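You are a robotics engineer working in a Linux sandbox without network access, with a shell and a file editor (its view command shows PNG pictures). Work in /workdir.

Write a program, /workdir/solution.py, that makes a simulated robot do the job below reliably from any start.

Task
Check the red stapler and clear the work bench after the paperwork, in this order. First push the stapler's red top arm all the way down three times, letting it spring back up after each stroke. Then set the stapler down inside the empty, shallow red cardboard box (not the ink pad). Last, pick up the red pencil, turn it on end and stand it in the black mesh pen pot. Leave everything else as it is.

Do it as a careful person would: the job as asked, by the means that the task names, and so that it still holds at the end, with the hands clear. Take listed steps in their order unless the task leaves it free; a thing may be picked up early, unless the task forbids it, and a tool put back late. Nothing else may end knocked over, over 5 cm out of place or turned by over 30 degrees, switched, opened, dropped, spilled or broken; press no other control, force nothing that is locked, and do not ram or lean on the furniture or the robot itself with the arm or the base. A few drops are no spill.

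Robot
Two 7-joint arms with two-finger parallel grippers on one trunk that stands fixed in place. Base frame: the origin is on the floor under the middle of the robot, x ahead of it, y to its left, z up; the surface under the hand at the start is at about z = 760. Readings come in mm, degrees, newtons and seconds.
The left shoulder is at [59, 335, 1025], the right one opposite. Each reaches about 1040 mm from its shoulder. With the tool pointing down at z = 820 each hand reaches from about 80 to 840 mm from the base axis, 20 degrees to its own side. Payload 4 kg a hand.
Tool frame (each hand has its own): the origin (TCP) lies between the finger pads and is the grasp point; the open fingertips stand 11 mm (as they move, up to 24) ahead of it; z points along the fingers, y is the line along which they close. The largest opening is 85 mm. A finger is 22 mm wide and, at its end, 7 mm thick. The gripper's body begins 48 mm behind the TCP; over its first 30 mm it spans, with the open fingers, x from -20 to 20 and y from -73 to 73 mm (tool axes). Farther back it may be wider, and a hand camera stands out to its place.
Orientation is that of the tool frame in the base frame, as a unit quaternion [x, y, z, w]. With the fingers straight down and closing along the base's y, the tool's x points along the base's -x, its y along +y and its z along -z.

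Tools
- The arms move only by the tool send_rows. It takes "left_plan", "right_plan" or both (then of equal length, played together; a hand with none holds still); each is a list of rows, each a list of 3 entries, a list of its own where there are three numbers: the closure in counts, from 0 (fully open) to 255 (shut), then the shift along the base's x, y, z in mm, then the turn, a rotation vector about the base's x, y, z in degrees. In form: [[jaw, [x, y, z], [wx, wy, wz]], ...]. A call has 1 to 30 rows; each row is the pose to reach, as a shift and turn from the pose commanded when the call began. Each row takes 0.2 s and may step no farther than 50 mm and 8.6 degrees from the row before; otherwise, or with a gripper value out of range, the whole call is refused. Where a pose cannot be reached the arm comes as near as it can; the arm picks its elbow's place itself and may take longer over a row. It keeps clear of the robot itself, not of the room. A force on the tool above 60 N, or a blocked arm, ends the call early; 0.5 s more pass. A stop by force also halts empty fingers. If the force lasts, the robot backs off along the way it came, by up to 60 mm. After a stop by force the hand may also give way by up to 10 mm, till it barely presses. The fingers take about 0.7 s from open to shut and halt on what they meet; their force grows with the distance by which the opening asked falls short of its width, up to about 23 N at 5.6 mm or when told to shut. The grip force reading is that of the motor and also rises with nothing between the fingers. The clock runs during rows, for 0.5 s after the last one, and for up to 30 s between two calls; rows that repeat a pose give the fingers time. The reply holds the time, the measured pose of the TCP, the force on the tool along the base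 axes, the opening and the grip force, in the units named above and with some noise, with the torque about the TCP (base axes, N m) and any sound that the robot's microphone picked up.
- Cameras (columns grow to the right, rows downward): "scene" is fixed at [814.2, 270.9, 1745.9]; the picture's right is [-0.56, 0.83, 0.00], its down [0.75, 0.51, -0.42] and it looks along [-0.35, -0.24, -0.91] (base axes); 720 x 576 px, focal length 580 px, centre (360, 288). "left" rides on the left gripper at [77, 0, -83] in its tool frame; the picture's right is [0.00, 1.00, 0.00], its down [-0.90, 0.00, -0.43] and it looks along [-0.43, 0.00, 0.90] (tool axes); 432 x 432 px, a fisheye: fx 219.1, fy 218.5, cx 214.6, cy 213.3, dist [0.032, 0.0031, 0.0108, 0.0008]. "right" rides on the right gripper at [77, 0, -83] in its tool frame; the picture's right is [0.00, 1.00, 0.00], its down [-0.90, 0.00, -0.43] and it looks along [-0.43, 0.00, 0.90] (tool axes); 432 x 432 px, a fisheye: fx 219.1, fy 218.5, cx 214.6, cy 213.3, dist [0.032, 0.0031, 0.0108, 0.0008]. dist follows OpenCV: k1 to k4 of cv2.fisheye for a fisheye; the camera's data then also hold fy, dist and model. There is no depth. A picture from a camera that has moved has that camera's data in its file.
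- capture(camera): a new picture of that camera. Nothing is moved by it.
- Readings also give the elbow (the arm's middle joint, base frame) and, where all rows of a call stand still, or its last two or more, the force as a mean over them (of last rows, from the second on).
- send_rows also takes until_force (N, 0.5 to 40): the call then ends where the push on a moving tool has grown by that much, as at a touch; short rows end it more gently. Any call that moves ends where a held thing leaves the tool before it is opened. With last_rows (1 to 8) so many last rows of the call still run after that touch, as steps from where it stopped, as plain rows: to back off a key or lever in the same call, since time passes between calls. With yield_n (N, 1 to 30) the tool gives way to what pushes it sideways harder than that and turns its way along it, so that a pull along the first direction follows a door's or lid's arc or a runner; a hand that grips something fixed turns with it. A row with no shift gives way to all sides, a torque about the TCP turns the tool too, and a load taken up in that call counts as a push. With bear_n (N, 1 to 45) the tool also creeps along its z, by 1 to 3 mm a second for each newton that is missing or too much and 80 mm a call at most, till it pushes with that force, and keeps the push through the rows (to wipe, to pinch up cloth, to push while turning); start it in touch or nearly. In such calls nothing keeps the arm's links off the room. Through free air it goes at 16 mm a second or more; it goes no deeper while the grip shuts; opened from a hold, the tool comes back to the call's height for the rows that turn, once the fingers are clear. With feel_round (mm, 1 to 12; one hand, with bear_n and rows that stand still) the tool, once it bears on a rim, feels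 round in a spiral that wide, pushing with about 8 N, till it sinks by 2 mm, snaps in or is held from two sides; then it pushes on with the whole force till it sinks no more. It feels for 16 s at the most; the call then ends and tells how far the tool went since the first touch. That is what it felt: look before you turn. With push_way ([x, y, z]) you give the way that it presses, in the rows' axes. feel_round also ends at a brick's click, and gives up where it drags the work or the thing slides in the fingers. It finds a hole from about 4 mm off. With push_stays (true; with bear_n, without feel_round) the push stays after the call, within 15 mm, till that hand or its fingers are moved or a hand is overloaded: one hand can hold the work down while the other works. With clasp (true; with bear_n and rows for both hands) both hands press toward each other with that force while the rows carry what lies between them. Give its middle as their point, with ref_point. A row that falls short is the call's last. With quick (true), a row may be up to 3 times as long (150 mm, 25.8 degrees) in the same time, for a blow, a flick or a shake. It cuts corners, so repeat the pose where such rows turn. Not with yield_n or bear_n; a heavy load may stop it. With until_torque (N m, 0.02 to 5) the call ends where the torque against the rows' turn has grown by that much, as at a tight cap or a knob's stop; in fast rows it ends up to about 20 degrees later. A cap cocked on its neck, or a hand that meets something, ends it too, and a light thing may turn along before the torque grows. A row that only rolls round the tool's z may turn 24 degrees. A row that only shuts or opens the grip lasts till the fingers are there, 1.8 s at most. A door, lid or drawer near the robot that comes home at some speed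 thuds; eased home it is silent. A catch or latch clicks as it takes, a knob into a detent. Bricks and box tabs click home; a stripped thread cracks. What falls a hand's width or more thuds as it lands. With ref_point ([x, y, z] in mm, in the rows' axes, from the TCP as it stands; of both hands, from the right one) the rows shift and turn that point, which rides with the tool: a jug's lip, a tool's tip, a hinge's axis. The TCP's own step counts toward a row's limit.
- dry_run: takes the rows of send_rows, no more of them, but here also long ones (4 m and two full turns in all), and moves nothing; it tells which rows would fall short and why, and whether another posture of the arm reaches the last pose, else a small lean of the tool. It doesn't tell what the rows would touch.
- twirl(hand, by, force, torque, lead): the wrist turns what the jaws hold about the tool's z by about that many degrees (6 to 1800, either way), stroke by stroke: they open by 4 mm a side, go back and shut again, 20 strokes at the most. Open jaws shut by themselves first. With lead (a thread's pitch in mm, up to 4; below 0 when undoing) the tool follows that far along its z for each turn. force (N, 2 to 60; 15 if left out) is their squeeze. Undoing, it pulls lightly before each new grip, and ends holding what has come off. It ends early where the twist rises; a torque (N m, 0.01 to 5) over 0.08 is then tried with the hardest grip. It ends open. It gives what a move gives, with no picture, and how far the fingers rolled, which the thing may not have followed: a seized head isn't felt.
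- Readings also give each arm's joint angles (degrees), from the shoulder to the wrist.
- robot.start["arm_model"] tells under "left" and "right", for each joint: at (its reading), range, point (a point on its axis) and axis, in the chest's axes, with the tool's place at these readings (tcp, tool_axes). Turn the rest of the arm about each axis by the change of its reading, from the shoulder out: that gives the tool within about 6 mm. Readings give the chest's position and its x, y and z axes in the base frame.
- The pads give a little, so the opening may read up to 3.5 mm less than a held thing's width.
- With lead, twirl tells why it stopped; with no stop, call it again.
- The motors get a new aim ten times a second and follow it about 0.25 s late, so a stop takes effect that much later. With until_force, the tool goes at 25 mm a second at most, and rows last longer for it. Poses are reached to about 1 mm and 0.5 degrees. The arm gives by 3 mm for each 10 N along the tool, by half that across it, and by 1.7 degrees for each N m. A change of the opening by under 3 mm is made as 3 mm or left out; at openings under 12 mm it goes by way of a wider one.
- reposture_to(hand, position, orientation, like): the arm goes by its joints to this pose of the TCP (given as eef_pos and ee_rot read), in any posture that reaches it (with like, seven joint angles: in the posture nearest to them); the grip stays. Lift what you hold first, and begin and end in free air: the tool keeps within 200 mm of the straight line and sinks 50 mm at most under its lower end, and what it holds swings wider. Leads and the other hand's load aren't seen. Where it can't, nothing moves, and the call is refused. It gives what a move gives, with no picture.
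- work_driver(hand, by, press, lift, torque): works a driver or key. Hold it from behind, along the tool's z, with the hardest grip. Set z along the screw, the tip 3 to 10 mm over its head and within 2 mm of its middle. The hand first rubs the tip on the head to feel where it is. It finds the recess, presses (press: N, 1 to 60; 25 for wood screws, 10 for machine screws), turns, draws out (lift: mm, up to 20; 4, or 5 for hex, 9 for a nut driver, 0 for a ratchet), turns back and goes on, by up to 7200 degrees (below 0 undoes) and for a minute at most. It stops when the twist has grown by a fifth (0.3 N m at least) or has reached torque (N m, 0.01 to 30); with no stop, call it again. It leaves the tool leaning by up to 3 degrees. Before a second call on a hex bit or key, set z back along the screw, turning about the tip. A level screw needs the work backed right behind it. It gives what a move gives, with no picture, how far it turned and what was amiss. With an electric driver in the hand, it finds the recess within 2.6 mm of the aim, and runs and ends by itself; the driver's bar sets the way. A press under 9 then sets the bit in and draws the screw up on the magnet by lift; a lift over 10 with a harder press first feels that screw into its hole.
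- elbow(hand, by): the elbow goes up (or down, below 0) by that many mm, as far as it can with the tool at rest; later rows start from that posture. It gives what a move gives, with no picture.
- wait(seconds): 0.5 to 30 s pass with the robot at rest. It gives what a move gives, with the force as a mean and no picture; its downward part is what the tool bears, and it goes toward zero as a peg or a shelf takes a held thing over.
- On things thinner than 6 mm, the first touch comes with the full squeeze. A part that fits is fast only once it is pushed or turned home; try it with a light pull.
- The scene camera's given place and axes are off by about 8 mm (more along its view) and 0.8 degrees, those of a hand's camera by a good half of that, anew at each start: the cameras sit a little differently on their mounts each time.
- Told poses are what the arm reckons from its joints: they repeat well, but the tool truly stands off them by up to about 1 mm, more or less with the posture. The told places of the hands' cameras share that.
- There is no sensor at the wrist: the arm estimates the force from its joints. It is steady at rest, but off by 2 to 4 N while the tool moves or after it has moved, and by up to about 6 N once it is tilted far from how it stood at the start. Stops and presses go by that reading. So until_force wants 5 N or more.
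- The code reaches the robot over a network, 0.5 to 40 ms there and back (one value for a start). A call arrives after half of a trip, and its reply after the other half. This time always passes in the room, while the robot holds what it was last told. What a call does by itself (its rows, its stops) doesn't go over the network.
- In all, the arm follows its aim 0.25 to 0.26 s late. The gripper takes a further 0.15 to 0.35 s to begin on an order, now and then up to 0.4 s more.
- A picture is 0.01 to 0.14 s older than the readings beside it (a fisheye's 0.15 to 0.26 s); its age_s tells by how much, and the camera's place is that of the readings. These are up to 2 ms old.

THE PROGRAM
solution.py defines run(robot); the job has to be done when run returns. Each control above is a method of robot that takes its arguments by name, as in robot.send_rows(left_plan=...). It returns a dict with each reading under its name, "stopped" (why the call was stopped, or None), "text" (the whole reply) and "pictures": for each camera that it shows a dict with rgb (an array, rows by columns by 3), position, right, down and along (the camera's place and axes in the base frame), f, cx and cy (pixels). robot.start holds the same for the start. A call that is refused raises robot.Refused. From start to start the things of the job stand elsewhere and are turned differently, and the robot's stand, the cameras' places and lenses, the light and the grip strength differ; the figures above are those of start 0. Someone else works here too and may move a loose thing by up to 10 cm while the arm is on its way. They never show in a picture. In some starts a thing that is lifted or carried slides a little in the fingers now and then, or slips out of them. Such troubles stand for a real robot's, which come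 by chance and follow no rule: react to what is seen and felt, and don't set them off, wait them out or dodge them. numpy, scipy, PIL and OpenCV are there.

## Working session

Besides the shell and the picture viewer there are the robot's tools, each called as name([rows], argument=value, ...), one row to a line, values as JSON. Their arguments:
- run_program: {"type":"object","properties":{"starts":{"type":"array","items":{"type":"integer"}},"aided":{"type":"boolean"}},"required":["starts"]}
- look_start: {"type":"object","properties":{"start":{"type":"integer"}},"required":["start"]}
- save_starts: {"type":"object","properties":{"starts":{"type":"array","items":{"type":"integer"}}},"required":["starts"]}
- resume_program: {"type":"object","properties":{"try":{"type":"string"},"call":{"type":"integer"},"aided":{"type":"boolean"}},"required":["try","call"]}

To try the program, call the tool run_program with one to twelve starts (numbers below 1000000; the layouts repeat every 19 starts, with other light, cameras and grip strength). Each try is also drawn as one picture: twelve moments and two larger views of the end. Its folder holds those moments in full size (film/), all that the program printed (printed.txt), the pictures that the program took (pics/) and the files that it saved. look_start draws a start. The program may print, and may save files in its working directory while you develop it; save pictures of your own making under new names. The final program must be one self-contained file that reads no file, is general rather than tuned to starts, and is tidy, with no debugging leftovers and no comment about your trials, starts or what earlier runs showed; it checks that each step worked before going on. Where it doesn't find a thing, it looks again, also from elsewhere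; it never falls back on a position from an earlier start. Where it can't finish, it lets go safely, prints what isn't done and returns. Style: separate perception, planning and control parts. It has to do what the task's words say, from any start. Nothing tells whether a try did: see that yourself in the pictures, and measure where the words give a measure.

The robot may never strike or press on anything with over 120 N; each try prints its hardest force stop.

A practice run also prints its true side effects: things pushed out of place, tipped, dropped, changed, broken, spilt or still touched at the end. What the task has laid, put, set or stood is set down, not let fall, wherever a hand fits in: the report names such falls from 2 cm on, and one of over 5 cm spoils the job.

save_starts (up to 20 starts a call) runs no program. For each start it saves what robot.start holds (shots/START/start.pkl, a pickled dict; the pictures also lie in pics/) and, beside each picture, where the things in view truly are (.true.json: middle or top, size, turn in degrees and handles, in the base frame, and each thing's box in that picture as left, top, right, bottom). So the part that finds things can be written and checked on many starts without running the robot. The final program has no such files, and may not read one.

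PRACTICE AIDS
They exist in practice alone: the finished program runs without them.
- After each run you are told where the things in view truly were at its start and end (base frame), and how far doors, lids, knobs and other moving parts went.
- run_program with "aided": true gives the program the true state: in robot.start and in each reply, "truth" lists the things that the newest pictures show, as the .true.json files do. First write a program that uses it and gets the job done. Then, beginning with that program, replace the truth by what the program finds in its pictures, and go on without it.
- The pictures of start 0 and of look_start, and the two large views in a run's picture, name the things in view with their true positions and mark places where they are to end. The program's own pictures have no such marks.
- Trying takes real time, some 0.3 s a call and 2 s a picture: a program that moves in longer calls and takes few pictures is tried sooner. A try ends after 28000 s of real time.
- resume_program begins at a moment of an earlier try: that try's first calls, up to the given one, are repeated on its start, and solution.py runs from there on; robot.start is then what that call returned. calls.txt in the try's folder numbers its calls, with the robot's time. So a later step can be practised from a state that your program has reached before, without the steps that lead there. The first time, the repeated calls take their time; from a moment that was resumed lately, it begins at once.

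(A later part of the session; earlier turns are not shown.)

```bash
cd /workdir && cat parts/d_ctrl.py parts/a_geo.py
```

```text
# ======================================================================================
# Control
# ======================================================================================

class Setback(Exception):
    """Something did not go as meant."""


def require(result, trouble):
    if not result:
        raise Setback(trouble)
    return result


class Arms:
    """Drives the hands and keeps the newest readings."""

    ROWS_PER_CALL = 20
    WIDEST = 85.0

    def __init__(self, robot):
        self.robot = robot
        self.reply = robot.start
        self.jaws = {hand: self.WIDEST for hand in HANDS}
        self.yaws = {hand: 0.0 for hand in HANDS}
        self.trails = {hand: [] for hand in HANDS}

    def frame(self, hand):
        return Frame(np.array(self.reply[hand + "_eef_pos"], float),
                     Rotation.from_quat(self.reply[hand + "_ee_rot"]).as_matrix())

    def pose(self, hand):
        """The yaw counts on through whole turns."""
        frame = self.frame(hand)
        self.yaws[hand] += wrap(bearing(frame.axes[:, 1]) + 90 - self.yaws[hand])
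        return pose_of(frame.position, self.yaws[hand], tilt_for(frame.axes[2]))

    def height(self, hand):
        return self.reply[hand + "_eef_pos"][2]

    def joints(self, hand):
        return np.radians(self.reply[hand + "_joint angles"])

    def opening(self, hand):
        return self.reply[hand + "_opening"]

    def upward_force(self, hand):
        return self.reply[hand + "_wrist_force"][2]

    def holds(self, hand):
        return self.jaws[hand] == 0 and self.opening(hand) > 3

    def send(self, hand, shifts, turns, **options):
        """Gives whether the move ended at a touch that was asked for."""
        closure = round(255 * (1 - self.jaws[hand] / self.WIDEST))
        rows = [[closure, shift.tolist(), turn.tolist()] for shift, turn in zip(shifts, turns)]
        try:
            self.reply = self.robot.send_rows(**{hand + "_plan": rows}, **options)
        except self.robot.Refused as refusal:
            raise Setback(f"a move was refused: {refusal}") from refusal
        stopped = self.reply["stopped"]
        require(not stopped or "as was asked" in stopped, stopped)
        return bool(stopped)

    def drive(self, hand, route, step=40.0, turn=8.0):
        """Go through the poses of a route and come to rest."""
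        poses = [self.pose(hand)]
        for goal in route:
            if np.abs(goal - poses[-1]).max() > 0.1:
                poses += list(np.linspace(poses[-1], goal, 1 + row_count(goal - poses[-1], step, turn))[1:])
        self.trails[hand].append(poses[0])
        poses = np.array(poses[1:] + 2 * poses[-1:])
        for part in np.array_split(poses, int(np.ceil(len(poses) / self.ROWS_PER_CALL))):
            frame = self.frame(hand)
            turns = Rotation.from_matrix(tool_axes(part[:, 3], part[:, 4]) @ frame.axes.T)
            self.send(hand, part[:, :3] - frame.position, turns.as_rotvec(degrees=True))
            self.trails[hand] += list(part)
            require(np.abs(self.pose(hand) - part[-1]).max() < 10, f"the {hand} arm fell short")

    def shift(self, hand, by, rest=0, **options):
        """Move the commanded pose by a vector, whatever the tool bears on."""
        count = int(max(1, np.ceil(np.linalg.norm(by) / 15)))
        shifts = np.outer(np.minimum(np.arange(1, count + rest + 1) / count, 1), by)
        return self.send(hand, shifts, np.zeros_like(shifts), **options)

    def feel_down(self, hand, lowest, force=6.0):
        """Sink slowly to a height. Gives whether the tool touched something on the way."""
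        return self.shift(hand, (lowest - self.height(hand)) * UP, until_force=force)

    def set_jaws(self, hand, opening):
        self.jaws[hand] = min(opening, self.WIDEST)
        self.trails[hand] = []
        self.shift(hand, np.zeros(3), rest=1)

    def push_home(self, hand, least_travel, most_force=50.0):
        """Push down step by step till the tool sinks no more, then let go. Gives the travel."""
        top, asked, step = self.height(hand), 0.0, 14.0
        while asked < 60 and self.upward_force(hand) < most_force:
            before = self.height(hand)
            self.shift(hand, -step * UP, rest=2)
            asked, step = asked + step, 4.0
            if before - self.height(hand) < 0.6 and top - self.height(hand) > least_travel:
                break
        travel = top - self.height(hand)
        self.shift(hand, (asked + 10) * UP)
        return travel

    def retrace(self, hand):
        """Go back along the poses driven since the jaws were set last."""
        trail = self.trails[hand]
        if trail:
            self.drive(hand, trail[::-1])

    def swing(self, hand, pose, joints):
        """Go to a pose by the joints, ending in the posture nearest to those given."""
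        orientation = Rotation.from_matrix(tool_axes(pose[3], pose[4])).as_quat()
        try:
            self.reply = self.robot.reposture_to(hand=hand, position=pose[:3].tolist(),
                                                 orientation=orientation.tolist(), like=np.degrees(joints).tolist())
        except self.robot.Refused as refusal:
            raise Setback(f"a change of posture was refused: {refusal}") from refusal
        require(not self.reply["stopped"], self.reply["stopped"])
"""Test the stapler with three strokes, set it in the card box, stand the pencil in the pen pot.

The file has five parts: geometry, perception (pictures to places), planning (places to
routes), control (routes to motion) and the job, which joins them and checks every step.
Lengths are in mm, angles in degrees, forces in newtons, places in the robot's base frame.
"""
import itertools
from dataclasses import dataclass, replace
from types import SimpleNamespace

import cv2
import numpy as np
from scipy import optimize
from scipy.spatial.transform import Rotation

# ======================================================================================
# Geometry
# ======================================================================================

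BENCH_Z = 760.0
WORK_AREA = ((400.0, -560.0), (1000.0, 560.0))
UP = np.array([0.0, 0.0, 1.0])
HANDS = ("left", "right")
SIDE = {"left": 1.0, "right": -1.0}
CAMERA_IN_TOOL = np.array([77.0, 0.0, -83.0])


def other_hand(hand):
    return HANDS[1 - HANDS.index(hand)]


def heading(yaw):
    """Level unit vector(s) for an angle from the base's x."""
    a = np.radians(yaw)
    return np.stack([np.cos(a), np.sin(a), np.zeros_like(a)], axis=-1)


def bearing(vector):
    return float(np.degrees(np.arctan2(vector[1], vector[0])))


def wrap(angle, period=360.0):
    return (angle + period / 2) % period - period / 2


def ramp(values, low, high):
    return np.clip((values - low) / (high - low), 0.0, 1.0)


def lattice(xs, ys, zs):
    return np.array(list(itertools.product(xs, ys, zs)), float)


def tool_axes(yaw, tilt):
    """Tool axes as columns. At tilt 0 the fingers point down and the camera's side faces
    yaw; a positive tilt swings the fingers towards that side. The jaws close level."""
    ahead = heading(yaw)
    c, s = np.cos(np.radians(tilt))[..., None], np.sin(np.radians(tilt))[..., None]
    x, z = c * ahead + s * UP, s * ahead - c * UP
    return np.stack([x, np.cross(z, x), z], axis=-1)


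def tilt_for(upward):
    """The tilt at which a direction riding with the tool points up."""
    return float(np.degrees(np.arctan2(upward[0], -upward[2])))


def pose_of(position, yaw, tilt=0.0):
    """A hand's pose is the array [x, y, z, yaw, tilt]."""
    return np.array([*position, yaw, tilt], float)


def pose_with(point, in_tool, yaw, tilt=0.0):
    """The pose that puts a point riding with the tool at a point of the base frame."""
    return pose_of(point - tool_axes(yaw, tilt) @ in_tool, yaw, tilt)


def raised(pose, by):
    return pose + np.array([0.0, 0.0, by, 0.0, 0.0])


def pose_gap(first, second):
    """Level distance and angle between two poses."""
    way = second - first
    return float(np.hypot(*way[:2])), float(np.hypot(wrap(way[3]), way[4]))


def row_count(way, step, turn):
    return int(max(1, np.ceil(np.linalg.norm(way[:3]) / step), np.ceil(np.hypot(*way[3:]) / turn)))


@dataclass(frozen=True)
class Frame:
    """An origin with axes as columns. For a thing seen, the score tells how well the picture agrees."""
    position: np.ndarray
    axes: np.ndarray
    score: float = 0.0

    @classmethod
    def level(cls, position, yaw):
        return cls(np.array(position, float), np.stack([heading(yaw), heading(yaw + 90), UP], axis=1))

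    @classmethod
    def of_pose(cls, pose):
        return cls(pose[:3], tool_axes(pose[3], pose[4]))

    @property
    def yaw(self):
        return bearing(self.axes[:, 0])

    def place(self, points):
        return points @ self.axes.T + self.position

    def local(self, points):
        return (points - self.position) @ self.axes

    def holding(self, other):
        """The other frame as it is seen from this one."""
        return replace(other, position=self.local(other.position), axes=self.axes.T @ other.axes)

    def carrying(self, held):
        """The inverse of holding."""
        return replace(held, position=self.place(held.position), axes=self.axes @ held.axes)

    def moved(self, step):
        """Shifted along and turned about its own axes."""
        step = np.array(step, float)
        turn = Rotation.from_rotvec(step[3:], degrees=True).as_matrix()
        return replace(self, position=self.place(step[:3]), axes=self.axes @ turn)

    def turned(self, angle):
        return self.moved((0, 0, 0, 0, 0, angle))

    def distance(self, other):
        return float(np.linalg.norm((self.position - other.position)[:2]))

    def near(self, other, distance, angle):
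        """Whether it lies about where the other does, either way round."""
        return self.distance(other) <= distance and abs(wrap(self.yaw - other.yaw, 180)) <= angle


# Outline of a hand in its tool frame, without the fingers.
HAND_OUTLINE = np.vstack([
    lattice((-20, 20), (-73, -36, 0, 36, 73), (-48, -78)),     # palm and knuckles
    lattice((-38, 38), (-38, 0, 38), (-85, -130)),             # body
    lattice((-66,), (-18, 18), (-85, -135)),                   # block opposite the camera
    lattice((60, 95), (-20, 20), (-80, -110)),                 # camera
    lattice((92,), (-50, 0, 50), (-145, -180)),                # housing above the camera
    lattice((-48, 48), (-48, 48), (-200, -260, -330)),         # wrist
])
FINGER_OUTLINE = lattice((-11, 11), (-45, 0, 45), (18,))


def finger_reach(opening):
    """How far the fingertips stand ahead of the TCP."""
    return 24.0 - 13.0 * (opening / 85.0) ** 2.3


def gripper_parts(opening):
    """Convex pieces of a gripper in its tool frame."""
    tip, gap = finger_reach(opening), opening / 2
    parts = [np.vstack([lattice((-20, 20), (-36, 36), (-50,)), lattice((-38, 38), (-40, 40), (-85,))])]
    for side in (-1, 1):
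        pad = lattice((-11, 11), (gap, gap + 9), (tip - 2, tip - 40))
        inner = np.vstack([lattice((-19, 19), (gap + 2, gap + 22), (tip - 40,)),
                           lattice((-19, 19), (7, 22), (-80,))])
        outer = np.vstack([lattice((-14, 14), (gap + 8, gap + 28), (tip - 42,)),
                           lattice((-14, 14), (30, 72), (-62, -90))])
        parts += [part * [1, side, 1] for part in (pad, inner, outer)]
    return parts
```

```bash
cd /workdir && cat parts/c_plan.py
```

```text
# ======================================================================================
# Planning
# ======================================================================================

TRAVEL_Z = 950.0
PARK_JOINTS = np.radians([-10.0, 6.0, 0.0, 98.0, 0.0, 76.0, 100.0])
STAPLER_LIFT, PENCIL_LIFT, OVER_POT = 38.0, 45.0, 165.0
STAPLER_JAWS, PENCIL_JAWS = 62.0, 32.0
PRESS_SPOT = np.array([45.0, 0.0, 59.0])      # on the stapler
PINCH_SPOT = np.array([58.0, 0.0, 0.0])       # on the pencil
PINCH_POINT = np.array([6.0, 0.0, 21.0])      # between the fingertips
# Things as blocks: half length, half width, rounding of the corners, height.
BULK = {Stapler: (75, 19, 0, 62), Box: (85, 56, 0, Box.HEIGHT), Pot: (0, 0, 52, Pot.PENS_HEIGHT)}


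def clearance(kind, frame, points):
    half_length, half_width, rounding, height = BULK[kind]
    local = frame.local(points)
    beside = np.linalg.norm(np.maximum(np.abs(local[..., :2]) - (half_length, half_width), 0), axis=-1)
    return np.maximum(beside - rounding, local[..., 2] - height)


class Kinematics:
    """One arm's chain, worked out for many postures at once."""

    def __init__(self, start, hand):
        model = start["arm_model"][hand]
        chest, origin = np.array(start["chest axes"]), np.array(start["chest position"])
        self.zero = np.radians(model["at"])
        self.limits = np.radians(model["range"])
        self.points = np.array(model["point"]) @ chest + origin
        self.axes = np.array(model["axis"]) @ chest
        self.axes /= np.linalg.norm(self.axes, axis=1, keepdims=True)
        self.tcp = np.array(model["tcp"]) @ chest + origin
        self.tool = (np.array(model["tool_axes"]) @ chest).T
        self.shoulder = self.points[1]

    def forward(self, joints):
        """TCP, tool axes, and each joint's point and axis."""
        turn = np.tile(np.eye(3), (len(joints), 1, 1))
        shift = np.zeros((len(joints), 3))
        points, axes = [], []
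        for i, (point, axis) in enumerate(zip(self.points, self.axes)):
            points.append(turn @ point + shift)
            axes.append(turn @ axis)
            angle = (joints[:, i] - self.zero[i])[:, None, None]
            cross = np.cross(np.eye(3), axis)
            turn = turn @ (np.eye(3) + np.sin(angle) * cross + (1 - np.cos(angle)) * cross @ cross)
            shift = points[-1] - turn @ point
        return turn @ self.tcp + shift, turn @ self.tool, np.stack(points, 1), np.stack(axes, 1)

    def follow(self, joints, position, rotation):
        """Least joint motion to a nearby pose, as the arm itself moves. Also gives what is
        left of the way and the joints' points."""
        for _ in range(3):
            tcp, tool, points, axes = self.forward(joints)
            swing = np.cross(tool, rotation, axis=1).sum(axis=2) / 2
            error = np.hstack([(position - tcp) / 300, swing])
            columns = np.concatenate([np.cross(axes, tcp[:, None] - points) / 300, axes], axis=2)
            normal = columns.transpose(0, 2, 1) @ columns + 1e-3 * np.eye(6)
            joints = joints + (columns @ np.linalg.solve(normal, error[..., None]))[..., 0]
        return joints, 300 * np.linalg.norm(error, axis=1), points

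    def skeleton(self, joints):
        """Points along the arm from the elbow to the TCP."""
        tcp, _, points, _ = self.forward(joints)
        elbow, wrist = points[:, 3], points[:, 5]
        return np.stack([a + (b - a) * t for a, b in ((elbow, wrist), (wrist, tcp))
                         for t in (0.0, 0.25, 0.5, 0.75, 1.0)], axis=1)


class Rehearsal:
    """Plays routes on an arm's model. The riders are points that go with the tool. They and the
    hand keep off the obstacles, but for a route's last leg, which leads to the work."""

    # Least and comfortable distance to: joint ends, full stretch, the other arm, things, the room.
    LEAST = np.array([6.0, 15.0, 165.0, 8.0, 0.0])
    COMFORT = np.array([25.0, 30.0, 60.0, 15.0, 40.0])
    CLUTTER_HEIGHT, ELBOW_HEIGHT, SIDE_LIMIT = 30.0, 250.0, 580.0

    def __init__(self, chain, neighbour, obstacles, riders):
        self.chain, self.neighbour, self.obstacles = chain, neighbour, obstacles
        self.outline = np.vstack([HAND_OUTLINE, riders])

    def best(self, joints, routes, costs):
        """The index, poses and cost of the cheapest route, tried with the wrist going either way round."""
        origins = np.arange(len(routes))
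        for leg in range(1, routes.shape[1]):
            turn = wrap(routes[:, leg, 3] - routes[:, leg - 1, 3])
            routes[:, leg, 3] = routes[:, leg - 1, 3] + turn
            other_way = routes.copy()
            other_way[:, leg, 3] -= 360 * np.sign(turn)
            worth = (np.abs(turn) > 15) & (np.abs(other_way[:, leg, 3] - routes[:, 0, 3]) < 350)
            routes, origins = np.concatenate([routes, other_way[worth]]), np.concatenate([origins, origins[worth]])
        totals = costs[origins] + self.play(joints, routes)
        best = totals.argmin()
        return origins[best], routes[best], totals[best]

    def play(self, joints, routes):
        """Cost of each route: infinite where it cannot be driven, low where it is easy."""
        joints = np.tile(joints, (len(routes), 1))
        alive = np.arange(len(routes))
        effort, strain = np.zeros(len(routes)), np.zeros(len(routes))
        totals = np.full(len(routes), np.inf)
        allowed = None
        for leg in range(1, routes.shape[1]):
            ways = routes[:, leg] - routes[:, leg - 1]
            obstacles = self.obstacles if leg < routes.shape[1] - 1 else {}
            for share in np.linspace(0, 1, 1 + max(row_count(way, 40.0, 8.0) for way in ways[alive])):
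                poses = routes[alive, leg - 1] + share * ways[alive]
                rotation = tool_axes(poses[:, 3], poses[:, 4])
                moved, error, points = self.chain.follow(joints[alive], poses[:, :3], rotation)
                travel = np.degrees(np.abs(moved - joints[alive])).max(axis=1)
                joints[alive] = moved
                outline = self.outline @ rotation.transpose(0, 2, 1) + poses[:, None, :3]
                spare = self.distances(moved, points, outline, obstacles) - self.LEAST
                if allowed is None:
                    allowed = np.minimum(spare[0] - 1.0, 0.0)    # a tight start may be left
                effort[alive] += travel / 200
                strain[alive] = np.maximum(strain[alive], (np.maximum(1 - spare / self.COMFORT, 0) ** 2).sum(axis=1))
                alive = alive[(spare >= allowed).all(axis=1) & (error < 3.0) & (travel < 30.0)]
                if not len(alive):
                    return totals
        totals[alive] = effort[alive] + 3 * strain[alive]
        return totals

    def distances(self, joints, points, outline, obstacles):
        to_ends = np.minimum(joints - self.chain.limits[:, 0], self.chain.limits[:, 1] - joints)
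        to_arm = np.linalg.norm(self.chain.skeleton(joints)[:, :, None] - self.neighbour, axis=3)
        to_things = outline[:, :len(HAND_OUTLINE), 2].min(axis=1) - BENCH_Z - self.CLUTTER_HEIGHT
        for kind, frame in obstacles.items():
            to_things = np.minimum(to_things, clearance(kind, frame, outline).min(axis=1))
        to_room = np.minimum(self.SIDE_LIMIT - np.abs(points[:, 3:, 1]).max(axis=1),
                             points[:, 3, 2] - BENCH_Z - self.ELBOW_HEIGHT)
        return np.stack([np.degrees(to_ends).min(axis=1), np.degrees(joints[:, 3]),
                         to_arm.min(axis=(1, 2)), to_things, to_room], axis=1)


def way(here, goal):
    """Poses that lead an empty hand to a goal; a far one is reached by way of the travel height."""
    height = TRAVEL_Z if pose_gap(here, goal)[0] > 60 else 0.0
    return [raised(pose, max(0.0, height - pose[2])) for pose in (here, goal)] + [goal]


def park_pose(hand):
    return pose_of((400.0, 400.0 * SIDE[hand], 1060.0), -90.0 * SIDE[hand])


def lookouts(hand):
    """Poses from which a hand's camera sees the bench from different sides."""
    side = SIDE[hand]
    return [pose_with(np.array([x, side * y, z]), CAMERA_IN_TOOL, side * yaw, tilt)
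            for x, y, z, yaw, tilt in ((690, 210, 1050, -90, 15), (590, -20, 1045, -10, 25), (680, 130, 1050, 60, 8))]


def relay_spots(pencil):
    """Places between the arms where the stapler might change hands, the best first."""
    spots = [Frame.level(point, yaw) for point in lattice(range(500, 690, 30), range(-150, 151, 25), (BENCH_Z,))
             for yaw in (0, 45, 90, 135)]
    if pencil:
        spots = [spot for spot in spots if clearance(Stapler, spot, pencil.place(Pencil.BODY)).min() > 25]
    return sorted(spots, key=lambda spot: np.hypot(spot.position[0] - 580, spot.position[1]))


def setting_pose(held, goal):
    """The pose that sets a held thing level on a goal."""
    tilt = tilt_for(held.axes[:, 2])
    return pose_with(goal.position, held.position, goal.yaw - bearing(tool_axes(0.0, tilt) @ held.axes[:, 0]), tilt)


def pencil_foot(held):
    """The held pencil's free end and the direction from there to the grip, in the tool frame."""
    along = held.axes[:, 0]
    if along[0] < 0:
        return held.position + (Pencil.HALF + Pencil.POINT) * along, -along
    return held.position - Pencil.HALF * along, along


class Planner:
    """Lays out the ways of doing a move and picks the best that an arm can drive. A way is a cost
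    and named stages, each a list of poses. A plan has these stages, its hand and its cost."""

    def __init__(self, start, arms, things):
        self.chains = {hand: Kinematics(start, hand) for hand in HANDS}
        self.arms, self.things = arms, things

    def choose(self, hands, ways_of, avoid=(Pot,), riders=FINGER_OUTLINE):
        """The cheapest plan for one of the hands, or None."""
        obstacles = {kind: self.things[kind] for kind in avoid if kind in self.things}
        plans = []
        for hand in hands:
            here, other = self.arms.pose(hand), other_hand(hand)
            costs, ways = zip(*ways_of(hand, here))
            routes = np.array([np.vstack([here, *stages.values()]) for stages in ways])
            neighbour = self.chains[other].skeleton(self.arms.joints(other)[None])[0]
            rehearsal = Rehearsal(self.chains[hand], neighbour, obstacles, riders)
            index, route, cost = rehearsal.best(self.arms.joints(hand), routes, np.array(costs, float))
            if np.isfinite(cost):
                parts = np.split(route[1:], np.cumsum([len(poses) for poses in ways[index].values()]))
                plans.append(SimpleNamespace(hand=hand, cost=cost, **dict(zip(ways[index], parts))))
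        return min(plans, key=lambda plan: plan.cost, default=None)

    def reach(self, hand, goal):
        return self.choose([hand], lambda _, here: [(0, dict(move=way(here, goal)))], BULK)

    def outward(self, hand, frame):
        return bearing(frame.position - self.chains[hand].shoulder)

    def press(self, hands):
        """Shut fingers on the nose of the stapler's arm."""
        stapler = self.things[Stapler]

        def ways(_, here):
            for turn, tilt in itertools.product((0, 180, 90, -90), (0, 20)):
                fingertip = np.array([-tilt / 2, 0.0, finger_reach(0)])
                touch = pose_with(stapler.place(PRESS_SPOT), fingertip, stapler.yaw + turn, tilt)
                look = pose_of(stapler.position + 140 * UP, *touch[3:])
                yield tilt / 20 + turn % 180 / 180, dict(
                    look=way(here, look), ready=[raised(touch, 20)], touch=[touch], push=[raised(touch, -35)])

        return self.choose(hands, ways)

    def move_stapler(self, hands, goal, stapler=None):
        """Grip the stapler across its middle and set it on the goal, either way round."""
        stapler = stapler or self.things[Stapler]

        def ways(_, here):
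            for turn, tilt, goal_turn in itertools.product((0, 180), (0, 15, 25), (0, 180)):
                grip = pose_of(stapler.place((25 + 0.1 * tilt) * UP), stapler.yaw + turn, tilt)
                place = setting_pose(Frame.of_pose(grip).holding(stapler), goal.turned(goal_turn))
                yield tilt / 25, dict(
                    look=way(here, raised(grip, 115)), ready=[raised(grip, 68)], grip=[grip],
                    lift=[raised(grip, STAPLER_LIFT)], carry=[raised(place, STAPLER_LIFT)], place=[place])

        return self.choose(hands, ways)

    def relay(self, spots, goal):
        """The hand and the spot by which the stapler gets within the other hand's reach; None where
        one hand can take it all the way with ease."""
        direct = self.move_stapler(HANDS, goal)
        if direct and direct.cost < 3:
            return None
        relays = []
        for spot, hand in itertools.product(spots, HANDS):
            second = self.move_stapler([other_hand(hand)], goal, spot)
            first = second and self.move_stapler([hand], spot)
            if first:
                relays.append((first.cost + second.cost, hand, spot))
            if len(relays) == 5:
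                break
        return min(relays, key=lambda relay: relay[0])[1:] if relays else None

    def carry_stapler(self, hand, held, goal):
        """Low over the bench, or else over the pot."""
        def ways(_, here):
            for turn, climb in itertools.product((0, 180), (0, 115)):
                place = setting_pose(held, goal.turned(turn))
                over = raised(place, BENCH_Z + STAPLER_LIFT - goal.position[2])
                yield climb / 20, dict(carry=[raised(here, climb), raised(over, climb), over], place=[place])

        return self.choose([hand], ways, riders=held.place(Stapler.BODY))

    def view_pot(self):
        """A hand's camera straight over the pot."""
        pot = self.things[Pot]

        def ways(hand, here):
            for turn, tilt in itertools.product((0, -30, 30), (25, 40, 55)):
                look = pose_with(pot.position + 345 * UP, CAMERA_IN_TOOL, self.outward(hand, pot) + turn, tilt)
                yield abs(tilt - 35) / 40, dict(look=way(here, look))

        return self.choose(HANDS, ways)

    def watch_pot(self, hand):
        """A hand's camera beside the pot, square to the hand that holds the pencil."""
        pot, holder_yaw = self.things[Pot], self.arms.pose(other_hand(hand))[3]

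        def ways(_, here):
            stances = ((270, 180, 80, 0.0), (310, 0, -30, 0.5))    # facing the pot, or looking back at it
            for side, skew, (distance, turn, tilt, cost) in itertools.product((-90, 90), (0, -20, 20, -35, 35), stances):
                away = holder_yaw + side + skew
                look = pose_with(pot.position + distance * heading(away) + 280 * UP, CAMERA_IN_TOOL, away + turn, tilt)
                yield cost + abs(skew) / 30, dict(look=way(here, look))

        return self.choose([hand], ways)

    def move_pencil(self, hands, gap):
        """Pinch the pencil near one end, leaning over its length, and stand it on the other."""
        pencil = self.things[Pencil]

        def ways(hand, here):
            for turn, liking in ((180, 0.0), (0, 0.7)):    # on its point it stays more upright
                end = pencil.turned(turn)
                grip = pose_with(end.place(PINCH_SPOT), PINCH_POINT, end.yaw, -15.0)
                lift = raised(grip, PENCIL_LIFT)
                picking = dict(look=way(here, pose_of(pencil.position + 130 * UP, end.yaw)),
                               ready=[raised(grip, 70)], grip=[grip], lift=[lift])
                for cost, stages in self.pencil_ways(hand, lift, Frame.of_pose(grip).holding(pencil), gap):
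                    yield liking + cost, {**picking, **stages}

        return self.choose(hands, ways, (Pot, Stapler), np.vstack(gripper_parts(PENCIL_JAWS)))

    def carry_pencil(self, hand, held, gap):
        return self.choose([hand], lambda _, here: self.pencil_ways(hand, here, held, gap), BULK,
                           held.place(Pencil.BODY))

    def pencil_ways(self, hand, lifted, held, gap):
        """Turn it on end with its foot low, raise it in front of the pot and bring it over."""
        def with_foot_at(pose, height):
            return raised(pose, BENCH_Z + height - Frame.of_pose(pose).place(foot)[2])

        pot, foot = self.things[Pot], pencil_foot(held)[0]
        shoulder = self.chains[hand].shoulder
        drawn_in = shoulder + (lifted[:3] - shoulder) * min(1.0, 620 / np.hypot(*(lifted[:3] - shoulder)[:2]))
        for swing, height in itertools.product((0, -15, 15), (PENCIL_LIFT, 85.0, OVER_POT)):
            yaw = self.outward(hand, pot) + swing
            place = self.standing_pose(held, yaw, gap)
            swung = pose_of(drawn_in, yaw, 10.0)
            upright = pose_with(pot.position - 130 * heading(yaw), foot, yaw, place[4])
            low = [with_foot_at(pose, height) for pose in (lifted, swung, (swung + upright) / 2, upright)]
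            yield abs(swing) / 40 + height / 60, dict(
                carry=low + [with_foot_at(upright, OVER_POT), with_foot_at(place, OVER_POT)], place=[place])

    def standing_pose(self, held, yaw, gap):
        """The pencil's foot in the gap beside the pens, its top leaning a little towards the rim."""
        foot, upward = pencil_foot(held)
        spot = self.things[Pot].position + 23 * heading(gap + np.clip(wrap(yaw - gap), -20, 20)) + Pot.FLOOR * UP
        return pose_with(spot, foot, yaw, tilt_for(upward) - 4)

    def insert_pencil(self, hand, held, gap):
        def ways(_, here):
            for swing in (0, -12, 12):
                place = self.standing_pose(held, here[3] + swing, gap)
                over = raised(place, OVER_POT - Pot.FLOOR)
                yield abs(swing) / 8, dict(carry=[raised(here, max(0.0, over[2] - here[2])), over], place=[place])

        return self.choose([hand], ways, ())
```

```bash
cd /workdir && cat parts/b1_view.py parts/b2_things.py
```

```text
# ======================================================================================
# Perception
# ======================================================================================

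WOOD = (1.0, 0.77, 0.55)


def balanced(rgb):
    """The colour planes, scaled so that the bench's wood has the colour WOOD."""
    planes = cv2.split(cv2.GaussianBlur(np.asarray(rgb, np.float32), (0, 0), 0.6))
    red, green, blue = planes
    hue = (green - blue) / (np.abs(red - blue) + 8)
    wood = (hue > 0.25) & (hue < 0.68) & (red - blue > 0.2 * red) & (red > 70)
    if wood.mean() < 0.02:
        return [plane / 200 for plane in planes]
    level = np.median(red[wood])
    return [plane * np.float32(share / level / np.median(plane[wood] / red[wood]))
            for plane, share in zip(planes, WOOD)]


class View:
    """A picture with its camera. The correction is a shift and a turn in the camera's axes."""

    def __init__(self, picture, correction=np.zeros(6)):
        self.picture = picture
        self.fisheye = picture.get("model") == "fisheye"
        self.focal = np.array([picture["f"], picture.get("fy", picture["f"])], float)
        self.centre = np.array([picture["cx"], picture["cy"]], float)
        if self.fisheye:
            self.angles = np.linspace(0.0, 1.75, 400)
            powers = self.angles[:, None] ** np.array([2, 4, 6, 8])
            self.radii = self.angles * (1 + powers @ np.asarray(picture["dist"], float))
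        self.set_correction(correction)

        red, green, blue = balanced(picture["rgb"])
        scale = np.maximum(red, blue) + 0.06
        self.brightness = np.log(red + 0.08)
        self.crimson = np.minimum(red - 4 * green + 3 * blue, 1.5 * (red - blue)) / scale
        self.blackness = ramp(np.minimum(1 - (red - blue) / (1 - WOOD[2]), 1.6 * (1 - red)), 0.3, 0.8)
        self.clear = np.ones(red.shape, np.uint8)
        if self.fisheye:
            rows, columns = np.indices(self.clear.shape)
            self.clear[np.hypot(columns - self.centre[0], rows - self.centre[1]) > 1.16 * self.focal[0]] = 0

    def set_correction(self, correction):
        told = np.array([self.picture[key] for key in ("right", "down", "along")], float).T
        self.position = np.array(self.picture["position"], float) + told @ correction[:3]
        self.axes = told @ Rotation.from_rotvec(correction[3:], degrees=True).as_matrix()

    def project(self, points):
        local = (points - self.position) @ self.axes
        if not self.fisheye:
            return self.centre + self.focal * local[..., :2] / np.maximum(local[..., 2:], 1e-3)
        aside = np.linalg.norm(local[..., :2], axis=-1) + 1e-9
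        radius = np.interp(np.arctan2(aside, local[..., 2]), self.angles, self.radii)
        return self.centre + self.focal * local[..., :2] * (radius / aside)[..., None]

    def rays(self, pixels):
        flat = (pixels - self.centre) / self.focal
        radius = np.linalg.norm(flat, axis=-1, keepdims=True) + 1e-9
        angle = np.interp(radius, self.radii, self.angles) if self.fisheye else np.arctan(radius)
        return np.concatenate([flat / radius * np.sin(angle), np.cos(angle)], axis=-1) @ self.axes.T

    def on_level(self, pixels, height):
        rays = self.rays(pixels)
        return self.position + rays * (height - self.position[2]) / rays[..., 2:]

    def mm_per_pixel(self, point):
        return np.linalg.norm(point - self.position) / self.focal[0]

    def sample(self, image, pixels):
        """The image's values at an array (rows, columns, 2) of pixels; NaN where hidden."""
        pixels = np.clip(pixels, -10, 5000).astype(np.float32)
        values = cv2.remap(image, pixels, None, cv2.INTER_LINEAR)
        values[cv2.remap(self.clear, pixels, None, cv2.INTER_NEAREST) == 0] = np.nan
        return values

    def outline(self, points, count=90):
        """Points along the outline of a convex body, as (first corner, second corner, share)."""
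        offsets = points - self.position
        units = offsets / np.linalg.norm(offsets, axis=1, keepdims=True)
        frame = np.linalg.svd(units.mean(axis=0)[None])[2]
        depth = np.maximum(np.abs(offsets @ frame[0]), 1e-3)
        flat = (offsets @ frame[1:].T / depth[:, None]).astype(np.float32)
        first = cv2.convexHull(flat, returnPoints=False)[:, 0]
        second = np.roll(first, -1)
        ends = np.concatenate([[0], np.cumsum(np.linalg.norm(units[second] - units[first], axis=1))])
        spots = (np.arange(count) + 0.5) / count * ends[-1]
        edge = np.searchsorted(ends, spots) - 1
        return first[edge], second[edge], ((spots - ends[edge]) / np.diff(ends)[edge])[:, None]

    def hide(self, points, margin=3):
        """Mark what lies behind a convex body as unseen."""
        if ((points - self.position) @ self.axes[:, 2]).max() < 0:
            return
        first, second, share = self.outline(points)
        rim = self.project(points[first] * (1 - share) + points[second] * share)
        rim = np.clip(rim, -3000, 3000).round().astype(np.int32)
        cv2.fillPoly(self.clear, [rim], 0)
        cv2.polylines(self.clear, [rim], True, 0, 2 * margin)


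class Grid:
    """A level grid of points; rows run along the base's x and columns along its y."""

    def __init__(self, low, high, step, height):
        self.low, self.step = np.array(low[:2], float), step
        xs, ys = (np.arange(a, b, step) for a, b in zip(low[:2], high[:2]))
        self.points = np.stack(np.meshgrid(xs, ys, [height], indexing="ij"), axis=-1)[:, :, 0]

    def seen_by(self, view, image):
        """The image laid out on the grid; NaN where it is hidden or seen too flatly."""
        values = view.sample(image, view.project(self.points))
        offsets = view.position - self.points
        values[offsets[..., 2] < 0.35 * np.linalg.norm(offsets, axis=-1)] = np.nan
        return values

    def point(self, row, column):
        return np.array([*(self.low + self.step * np.array([row, column])), self.points[0, 0, 2]])


def matched_pixels(first, second):
    """Pixels of two views that show the same marks on the bench."""
    middle = (first.position + second.position) / 2
    grid = Grid(middle - 330, middle + 330, 1.0, BENCH_Z)
    maps = [grid.seen_by(view, view.brightness) for view in (first, second)]
    half, search = 13, 22
    size = 2 * half + 9
    usable = cv2.erode(np.isfinite(maps[0] + maps[1]).astype(np.uint8), np.ones((size, size), np.uint8))
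    border = half + search + 1
    usable = np.pad(usable[border:-border, border:-border], border)
    maps = [np.nan_to_num(m, nan=0.0) for m in maps]
    maps = [cv2.GaussianBlur(m, (0, 0), 1.0) - cv2.GaussianBlur(m, (0, 0), 8.0) for m in maps]
    corners = cv2.goodFeaturesToTrack(maps[0], 250, 0.002, 9, mask=usable, blockSize=9)
    pairs = []
    for column, row in [] if corners is None else corners[:, 0].astype(int):
        patch = maps[0][row - half:row + half + 1, column - half:column + half + 1]
        wide = half + search
        fits = cv2.matchTemplate(maps[1][row - wide:row + wide + 1, column - wide:column + wide + 1],
                                 patch, cv2.TM_CCOEFF_NORMED)
        i, j = np.unravel_index(fits.argmax(), fits.shape)
        if fits[i, j] > 0.75 and 0 < i < 2 * search and 0 < j < 2 * search:
            shift = (i - search + peak_offset(*fits[i - 1:i + 2, j]),
                     j - search + peak_offset(*fits[i, j - 1:j + 2]))
            pairs.append([first.project(grid.point(row, column)),
                          second.project(grid.point(row + shift[0], column + shift[1]))])
    return np.array(pairs).reshape(-1, 2, 2)


def peak_offset(before, peak, after):
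    return np.clip(0.5 * (after - before) / np.maximum(2 * peak - before - after, 1e-6), -0.5, 0.5)


def calibrate(views, known=()):
    """How a camera sits on its mount, from marks on the bench that its views share with each other
    or with known views. Gives the correction and the number of marks that agree with it."""
    pairs = [*itertools.combinations(views, 2), *itertools.product(known, views)]
    matches = [(a, b, matched_pixels(a, b)) for a, b in pairs]

    def gaps(values):
        for view in views:
            view.set_correction(values[:6])
        parts = []
        for a, b, pixels in matches:
            gap = a.on_level(pixels[:, 0], BENCH_Z + values[6]) - b.on_level(pixels[:, 1], BENCH_Z + values[6])
            parts.append(gap[:, :2])
        return np.concatenate(parts)

    spread = np.array([4, 4, 4, 0.45, 0.45, 0.45, 1] if views[0].fisheye else [8, 8, 12, 0.8, 0.8, 0.8, 0.1])
    values = np.zeros(7)
    for tolerance in (30.0, 12.0, 6.0, 3.0, 1.5, 1.0, 0.7, 0.7):
        weights = 1 / (1 + (gaps(values) ** 2).sum(axis=1, keepdims=True) / tolerance ** 2)
        values = optimize.least_squares(
            lambda v: np.concatenate([(gaps(v) * weights).ravel() / 2, v / spread]), values).x
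    return values[:6], int((np.linalg.norm(gaps(values), axis=1) < 1.5).sum())


def oblong(length, width):
    return lambda along, across: (np.abs(along) < length / 2) & (np.abs(across) < width / 2)


def disc(radius):
    return lambda along, across: np.hypot(along, across) < radius


def likely_places(region, step, yaws, layers, count=3):
    """Best places for a template made of layers (height, map of a grid, inner and outer shape):
    the map is high in the inner shape and low between the two."""
    grids = [Grid(*region, step, BENCH_Z + layer[0]) for layer in layers]
    maps = [layer[1](grid).astype(np.float32) for layer, grid in zip(layers, grids)]
    offsets = step * (np.indices((2 * int(115 / step) + 1,) * 2) - int(115 / step))
    best = np.full(maps[0].shape, -np.inf)
    best_yaw = np.zeros(maps[0].shape)
    for yaw in yaws:
        along, across = (np.tensordot(heading(a)[:2], offsets, 1) for a in (yaw, yaw + 90))
        score = 0.0
        for values, (_, _, inner, outer) in zip(maps, layers):
            inside, around = inner(along, across), outer(along, across) & ~inner(along, across)
            kernel = (inside / inside.sum() - around / around.sum()).astype(np.float32)
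            score = score + cv2.filter2D(values, -1, kernel, borderType=cv2.BORDER_CONSTANT) / len(layers)
        best_yaw[score > best] = yaw
        best = np.maximum(best, score)
    places = []
    for _ in range(count):
        row, column = np.unravel_index(best.argmax(), best.shape)
        if best[row, column] < 0.15:
            break
        point = grids[0].point(row, column)
        places.append(Frame.level([*point[:2], BENCH_Z], best_yaw[row, column]))
        best[np.linalg.norm(grids[0].points - point, axis=2) < 35] = -np.inf
    return places


def thin_parts(image, size):
    """How far each pixel stands out from all that is wider than the size."""
    return cv2.morphologyEx(image, cv2.MORPH_TOPHAT, cv2.getStructuringElement(cv2.MORPH_ELLIPSE, (size, size)))


def nearest_edges(view, image, contrast, pixels, normals, reach):
    """For each pixel: the way to the best edge along its normal, how clear that edge is (0 to 1),
    and whether the pixel is in view."""
    offsets = np.arange(-reach - 2.5, reach + 2.6, 0.5)
    profiles = view.sample(image, pixels[:, None] + normals[:, None] * offsets[:, None])
    means = np.lib.stride_tricks.sliding_window_view(profiles, 5, axis=1).mean(axis=2)
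    response, offsets = contrast(means[:, :-6], means[:, 6:]), offsets[5:-5]
    seen = np.isfinite(response[:, np.abs(offsets) <= 1]).all(axis=1)
    response = np.nan_to_num(response)
    peak = (response * (1 - 0.3 * np.abs(offsets) / reach))[:, 1:-1].argmax(axis=1) + 1
    before, strength, after = (response[np.arange(len(peak)), peak + k] for k in (-1, 0, 1))
    return offsets[peak] + 0.5 * peak_offset(before, strength, after), ramp(strength, 0.3, 1.0) * seen, seen


def fit_outline(view, image, contrast, body, guess, spread, reach, least):
    """Moves a convex body till its outline lies on the image's edges. The spread tells how free
    it is along and about its own axes, the reach how far off the guess may be. The score is
    that of the worse of its two level directions, and drops if less than the least share is seen."""
    spread = np.array(spread, float)
    free = np.flatnonzero(spread)
    step = np.zeros(6)
    scale = view.mm_per_pixel(guess.place(body.mean(axis=0)))
    for pixel_reach in np.ceil(np.geomspace(max(3.0, reach / scale), 3.0, 7)):
        frame = guess.moved(step)
        first, second, share = view.outline(frame.place(body))
        rim = body[first] * (1 - share) + body[second] * share
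        pixels = view.project(frame.place(rim))
        tangents = view.project(frame.place(rim + 0.01 * (body[second] - body[first]))) - pixels
        normals = tangents[:, ::-1] * [1, -1] / (np.linalg.norm(tangents, axis=1, keepdims=True) + 1e-9)
        normals *= np.sign(((pixels - pixels.mean(axis=0)) * normals).sum())
        misses, trust, seen = nearest_edges(view, image, contrast, pixels, normals, pixel_reach)
        slopes = np.stack([((view.project(guess.moved(step + nudge).place(rim)) - pixels) * normals).sum(axis=1)
                           for nudge in 0.1 * np.eye(6)[free]], axis=1) / 0.1
        change = np.zeros(len(free))
        for tolerance in (pixel_reach, pixel_reach / 2, pixel_reach / 3):
            weights = trust / (1 + ((misses - slopes @ change) / tolerance) ** 2)
            change = np.linalg.solve((slopes.T * weights) @ slopes + np.diag(spread[free] ** -2.0),
                                     slopes.T @ (weights * misses) - step[free] / spread[free] ** 2)
        step[free] += change
    agreement = trust * np.exp(-0.5 * ((misses - slopes @ change) / (1.0 + 0.4 / scale)) ** 2)
    facing = slopes[:, :2] ** 2 / ((slopes[:, :2] ** 2).sum(axis=1, keepdims=True) + 1e-9)
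    scores = agreement @ facing / np.maximum(seen @ facing, least * facing.sum(axis=0) + 1e-9)
    return replace(guess.moved(step), score=float(scores.min()))


def best_of(frames):
    return max(frames, key=lambda frame: frame.score, default=None)


class Stapler:
    """Origin under its middle, x towards its nose. It is seen by its red top arm."""

    NAME = "stapler"
    SURE = 0.6
    # Cross-sections of the arm: place along it, half width, lower and upper edge.
    SECTIONS = np.array([
        (-72.1, 10.8, 25, 41.6), (-68.3, 16.7, 28, 43.7), (-50, 17.7, 31, 47.8), (-21, 18.1, 37, 54.6),
        (16, 18.6, 40, 59.8), (44, 17.5, 45, 59.1), (60.3, 16, 46, 58.3), (65, 12, 45.5, 57.6),
        (67, 5, 45, 56.2)])
    PROFILE = np.array([(1.0, 0.0), (0.99, 0.54), (0.92, 0.75), (0.5, 1.0)])    # shares of width, height
    ARM = np.array([(along, side * half * wide, low + (high - low) * tall)
                    for (along, half, low, high), (wide, tall), side
                    in itertools.product(SECTIONS, PROFILE, (-1, 1))])
    BASE = lattice((-75, -25, 25, 75), (-19, 19), (0, 12))
    BODY = np.vstack([ARM, BASE])
    STANDING, ASKEW, HELD = (30, 30, 0, 0, 0, 20), (20, 20, 6, 4, 8, 15), (15, 1.5, 5, 0.5, 5, 1.5)

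    @staticmethod
    def contrast(inside, outside):
        return np.abs(inside - outside) / 0.18 * ramp(inside, -0.1, 0.1) * (1 - ramp(inside, 0.58, 0.68))

    @classmethod
    def fit(cls, view, guess, least=0.3, spread=STANDING):
        return fit_outline(view, view.crimson, cls.contrast, cls.ARM, guess, spread, 10.0, least)

    @classmethod
    def fit_held(cls, view, guess):
        """In the fingers it may have slid along itself or swung about the pads."""
        fitted = cls.fit(view, guess, spread=cls.HELD)
        if fitted.score > 0.8:
            return fitted
        return best_of([fitted] + [cls.fit(view, guess.moved((slide, 0, 0, 0, swing, 0)), spread=cls.HELD)
                                   for slide in (-14, 0, 14) for swing in (-10, 0, 10)])

    @classmethod
    def find(cls, view, region, least=0.85):
        """It stands on the bench, or else askew on something low."""
        def colours(grid):
            scarlet = ramp(view.crimson, 0.0, 0.25) - ramp(view.crimson, 0.55, 0.68)
            return np.nan_to_num(grid.seen_by(view, scarlet), nan=0.3)

        places = likely_places(region, 3.0, np.arange(0, 180, 7.5),
                               [(45, colours, oblong(138, 32), oblong(180, 75))])
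        places = [place.turned(turn) for place in places for turn in (0, 180)]
        standing = best_of(cls.fit(view, place, least) for place in places)
        if standing is None or standing.score > 0.75:
            return standing
        propped = best_of(cls.fit(view, place.moved((0, 0, lift, 0, pitch, 0)), least, cls.ASKEW)
                          for place in places[:2] for lift, pitch in ((4, 0), (15, -10), (15, 10), (26, 0)))
        return propped if propped.score > standing.score + 0.15 else standing


class Box:
    """Origin under its middle, x along its length."""

    NAME = "box"
    SURE = 0.55
    LENGTH, WIDTH, HEIGHT, WALL, FLOOR = 170.0, 112.0, 26.0, 3.0, 4.0
    BODY = np.vstack([lattice((-84, 84), (-53.5, 53.5), (0,)), lattice((-85, 85), (-56.5, 56.5), (24.5,))])

    @staticmethod
    def contrast(inside, outside):
        return (inside - outside) / 0.5 * ramp(inside, 0.2, 0.45)

    @classmethod
    def fit(cls, view, guess, least=0.2):
        return fit_outline(view, view.crimson, cls.contrast, cls.BODY, guess, (30, 30, 1, 0, 0, 20), 16.0, least)

    @classmethod
    def find(cls, view, region, least=0.7):
        def colours(grid):
            return np.nan_to_num(grid.seen_by(view, ramp(view.crimson, 0.1, 0.6)), nan=0.4)

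        places = likely_places(region, 4.0, np.arange(0, 180, 7.5),
                               [(16, colours, oblong(cls.LENGTH, cls.WIDTH), oblong(200, 150))])
        return best_of(cls.fit(view, place.turned(turn), least) for place in places for turn in (0, 90))

    @classmethod
    def contains(cls, box, stapler):
        inside = np.array([cls.LENGTH, cls.WIDTH]) / 2 - cls.WALL
        return bool((np.abs(box.local(stapler.place(Stapler.BASE))[:, :2]) < inside + 2.5).all())


class Pot:
    """Origin under its middle."""

    NAME = "pen pot"
    SURE = 0.55
    RADIUS, HEIGHT, FLOOR, PENS_HEIGHT = 40.0, 98.0, 4.0, 132.0
    BODY = (RADIUS * heading(np.arange(0, 360, 7.5))[:, None] + np.outer((0, HEIGHT), UP)).reshape(-1, 3)

    @staticmethod
    def contrast(inside, outside):
        return (outside - inside) / 0.35

    @classmethod
    def fit(cls, view, guess, least=0.6):
        return fit_outline(view, view.brightness, cls.contrast, cls.BODY, guess, (20, 20, 0, 0, 0, 0), 8.0, least)

    @classmethod
    def find(cls, view, region, least=0.85):
        def blacks(grid):
            return np.nan_to_num(grid.seen_by(view, view.blackness), nan=0.3)

        layers = [(cls.FLOOR, blacks, disc(cls.RADIUS), disc(60)), (cls.HEIGHT, blacks, disc(cls.RADIUS), disc(50))]
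        return best_of(cls.fit(view, place, least) for place in likely_places(region, 2.5, [0], layers, count=5))

    @classmethod
    def pens_bearing(cls, view, pot):
        """Which way its pens lean: seen from above, they cover the wood that shows through the mesh."""
        bearings = np.arange(0, 360, 5.0)
        ring = pot.position + cls.HEIGHT * UP + np.arange(30, 36)[:, None, None] * heading(bearings)
        black = np.nan_to_num(view.sample(view.blackness, view.project(ring)), nan=0.5).mean(axis=0)
        nearness = np.exp(-0.5 * (wrap(bearings[:, None] - bearings) / 20) ** 2)
        return float(bearings[(nearness @ black).argmax()])


class Pencil:
    """Origin in the middle of its coloured part, x towards its bare point."""

    NAME = "pencil"
    SURE = 0.65
    HALF, POINT, RADIUS = 80, 14.0, 4.0
    BODY = lattice(np.linspace(-HALF - POINT, HALF + POINT, 12), (0,), (0,))
    FERRULE = (np.abs(np.arange(2 * HALF + 1) - 17) <= 7).astype(float)    # mm by mm from the eraser

    @classmethod
    def best_line(cls, view, guess, reach, grain, slide):
        """The line of the guess's x-y plane that runs along a crimson ridge, with the ridge's
        height and colour at each mm of it."""
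        along = np.arange(-cls.HALF - slide, cls.HALF + slide + 1)
        across = np.arange(-2 * reach - 8, 2 * reach + 8.01, grain)
        points = lattice(along, across, (0,)).reshape(len(along), len(across), 3)
        strip = view.sample(view.crimson, view.project(guess.place(points)))
        side = int(7 / grain)
        colours = strip[:, side:-side]
        heights = colours - np.fmax(strip[:, :-2 * side], strip[:, 2 * side:])
        ends = np.array(list(itertools.product(np.arange(-reach, reach + 0.01, grain), repeat=2)))
        middles, slopes = ends.mean(axis=1), (ends[:, 1] - ends[:, 0]) / (2 * cls.HALF)
        columns = np.round((middles[:, None] + slopes[:, None] * along - across[side]) / grain).astype(int)
        rows = np.arange(len(along))
        best = np.nan_to_num(np.clip(heights, 0, 1))[rows, columns].sum(axis=1).argmax()
        line = guess.moved((0, middles[best], 0, 0, 0, np.degrees(np.arctan(slopes[best]))))
        return line, heights[rows, columns[best]], colours[rows, columns[best]]

    @classmethod
    def fit(cls, view, guess, least=0.35, reach=10.0, slide=25):
        """Looks for it in the guess's x-y plane, so far across and along from the guess."""
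        line = cls.best_line(view, guess, reach, 1.0, slide)[0]
        line, heights, colours = cls.best_line(view, line, 2.0, 0.25, slide)
        ridge, red = ramp(heights, 0.1, 0.3), ramp(colours, 0.0, 0.25)
        shifts = np.arange(-slide, slide + 1)
        matches = np.array([np.correlate(np.nan_to_num(ridge - 0.5), 1 - ferrule)
                            - np.correlate(np.nan_to_num(red - 0.5), ferrule) - 0.05 * np.abs(shifts) - doubt
                            for ferrule, doubt in ((cls.FERRULE, 0.0), (cls.FERRULE[::-1], 1.5))])
        flipped, first = np.unravel_index(matches.argmax(), matches.shape)
        marks = (ridge * (0.6 + 0.4 * red))[first:first + len(cls.FERRULE)]
        score = np.nansum(marks) / max(np.isfinite(marks).sum(), least * len(marks))
        return replace(line.moved((shifts[first], 0, 0, 0, 0, 180 * flipped)), score=float(score))

    @classmethod
    def find(cls, view, region, least=0.85):
        def ridges(grid):
            return ramp(thin_parts(np.nan_to_num(grid.seen_by(view, view.crimson), nan=1.0), 9), 0.1, 0.5)

        places = likely_places(region, 2.0, np.arange(0, 180, 4),
                               [(cls.RADIUS, ridges, oblong(2 * cls.HALF, 7), oblong(2 * cls.HALF, 30))], count=4)
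        return best_of(cls.fit(view, place.moved((0, 0, cls.RADIUS, 0, 0, 0)), least) for place in places)

    @classmethod
    def standing_in(cls, view, pot):
        """How well the view shows it leaning on the pot's rim with its foot on the pot's floor."""
        feet = lattice(np.arange(-33, 34, 6), np.arange(-33, 34, 6), (Pot.FLOOR,))
        feet = feet[np.hypot(feet[:, 0], feet[:, 1]) < 36][:, None]
        ways = 34 * heading(np.arange(0, 360, 5.0)) + Pot.HEIGHT * UP - feet
        ways /= np.linalg.norm(ways, axis=2, keepdims=True)
        points = pot.position + feet[:, :, None] + ways[:, :, None] * np.arange(70, 150, 4.0)[:, None]
        marks = ramp(thin_parts(view.crimson, 13), 0.1, 0.3) * ramp(view.crimson, 0.1, 0.3)
        marks = view.sample(marks, view.project(points.reshape(-1, *points.shape[2:])))
        return float(np.nan_to_num(marks).mean(axis=1).max())


THINGS = (Stapler, Box, Pot, Pencil)


def bare_spots(view, spots, length, width):
    """Those of the spots (frames) round which the view shows nothing but the bench's wood."""
    patch = lattice(np.linspace(-length / 2, length / 2, 41), np.linspace(-width / 2, width / 2, 21), (0,))
    pixels = view.project(np.array([spot.place(patch) for spot in spots]))
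    colour, brightness = view.sample(view.crimson, pixels), view.sample(view.brightness, pixels)
    wood = (np.abs(colour - np.nanmedian(colour)) < 0.12) & (brightness > np.nanmedian(brightness) - 0.8)
    glare = brightness > view.brightness.max() - 0.02
    return [spot for spot, share in zip(spots, (wood | glare).mean(axis=1)) if share > 0.99]


class Eyes:
    """Takes pictures and remembers where each thing was seen last."""

    def __init__(self, robot, arms):
        self.robot, self.arms = robot, arms
        self.corrections = {}
        self.things = {}

    def view(self, camera):
        """A new picture, with the hands masked out."""
        picture = self.robot.capture(camera=camera)["pictures"][camera]
        view = View(picture, self.corrections.get(camera, np.zeros(6)))
        margin = 3 if camera in self.corrections else 14
        for hand in HANDS:
            parts = gripper_parts(self.arms.opening(hand)) + ([] if hand == camera else [HAND_OUTLINE])
            for part in parts:
                view.hide(self.arms.frame(hand).place(part), margin)
        return view

    def calibrate(self, camera, views, known=()):
        """Gives whether enough marks agree on the camera's correction."""
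        correction, marks = calibrate(views, known)
        if marks >= 25:
            self.corrections[camera] = correction
        return marks >= 25

    def keep(self, kind, frame):
        """Remember a sighting if it is a sure one."""
        if frame is None or frame.score < kind.SURE:
            return None
        self.things[kind] = frame
        return frame

    def scan(self, views, kinds):
        """Search the whole bench for these things. Gives those that were not found."""
        return [kind for kind in kinds
                if not self.keep(kind, best_of(filter(None, (kind.find(view, WORK_AREA) for view in views))))]

    def find_near(self, kind, view, **options):
        """Search round the place where a thing was seen last."""
        middle = self.things[kind].position[:2]
        return self.keep(kind, kind.find(view, (middle - 260, middle + 260), **options))

    def follow(self, kind, view):
        """Fit a thing that should still be about where it was, and may be partly hidden."""
        return self.keep(kind, kind.fit(view, self.things[kind]))

    def unmoved(self, kind, view, distance):
        """Whether a thing is still where it was seen last."""
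        seen = kind.fit(view, self.things[kind])
        return seen.score >= kind.SURE and seen.near(self.things[kind], distance, 5)
```

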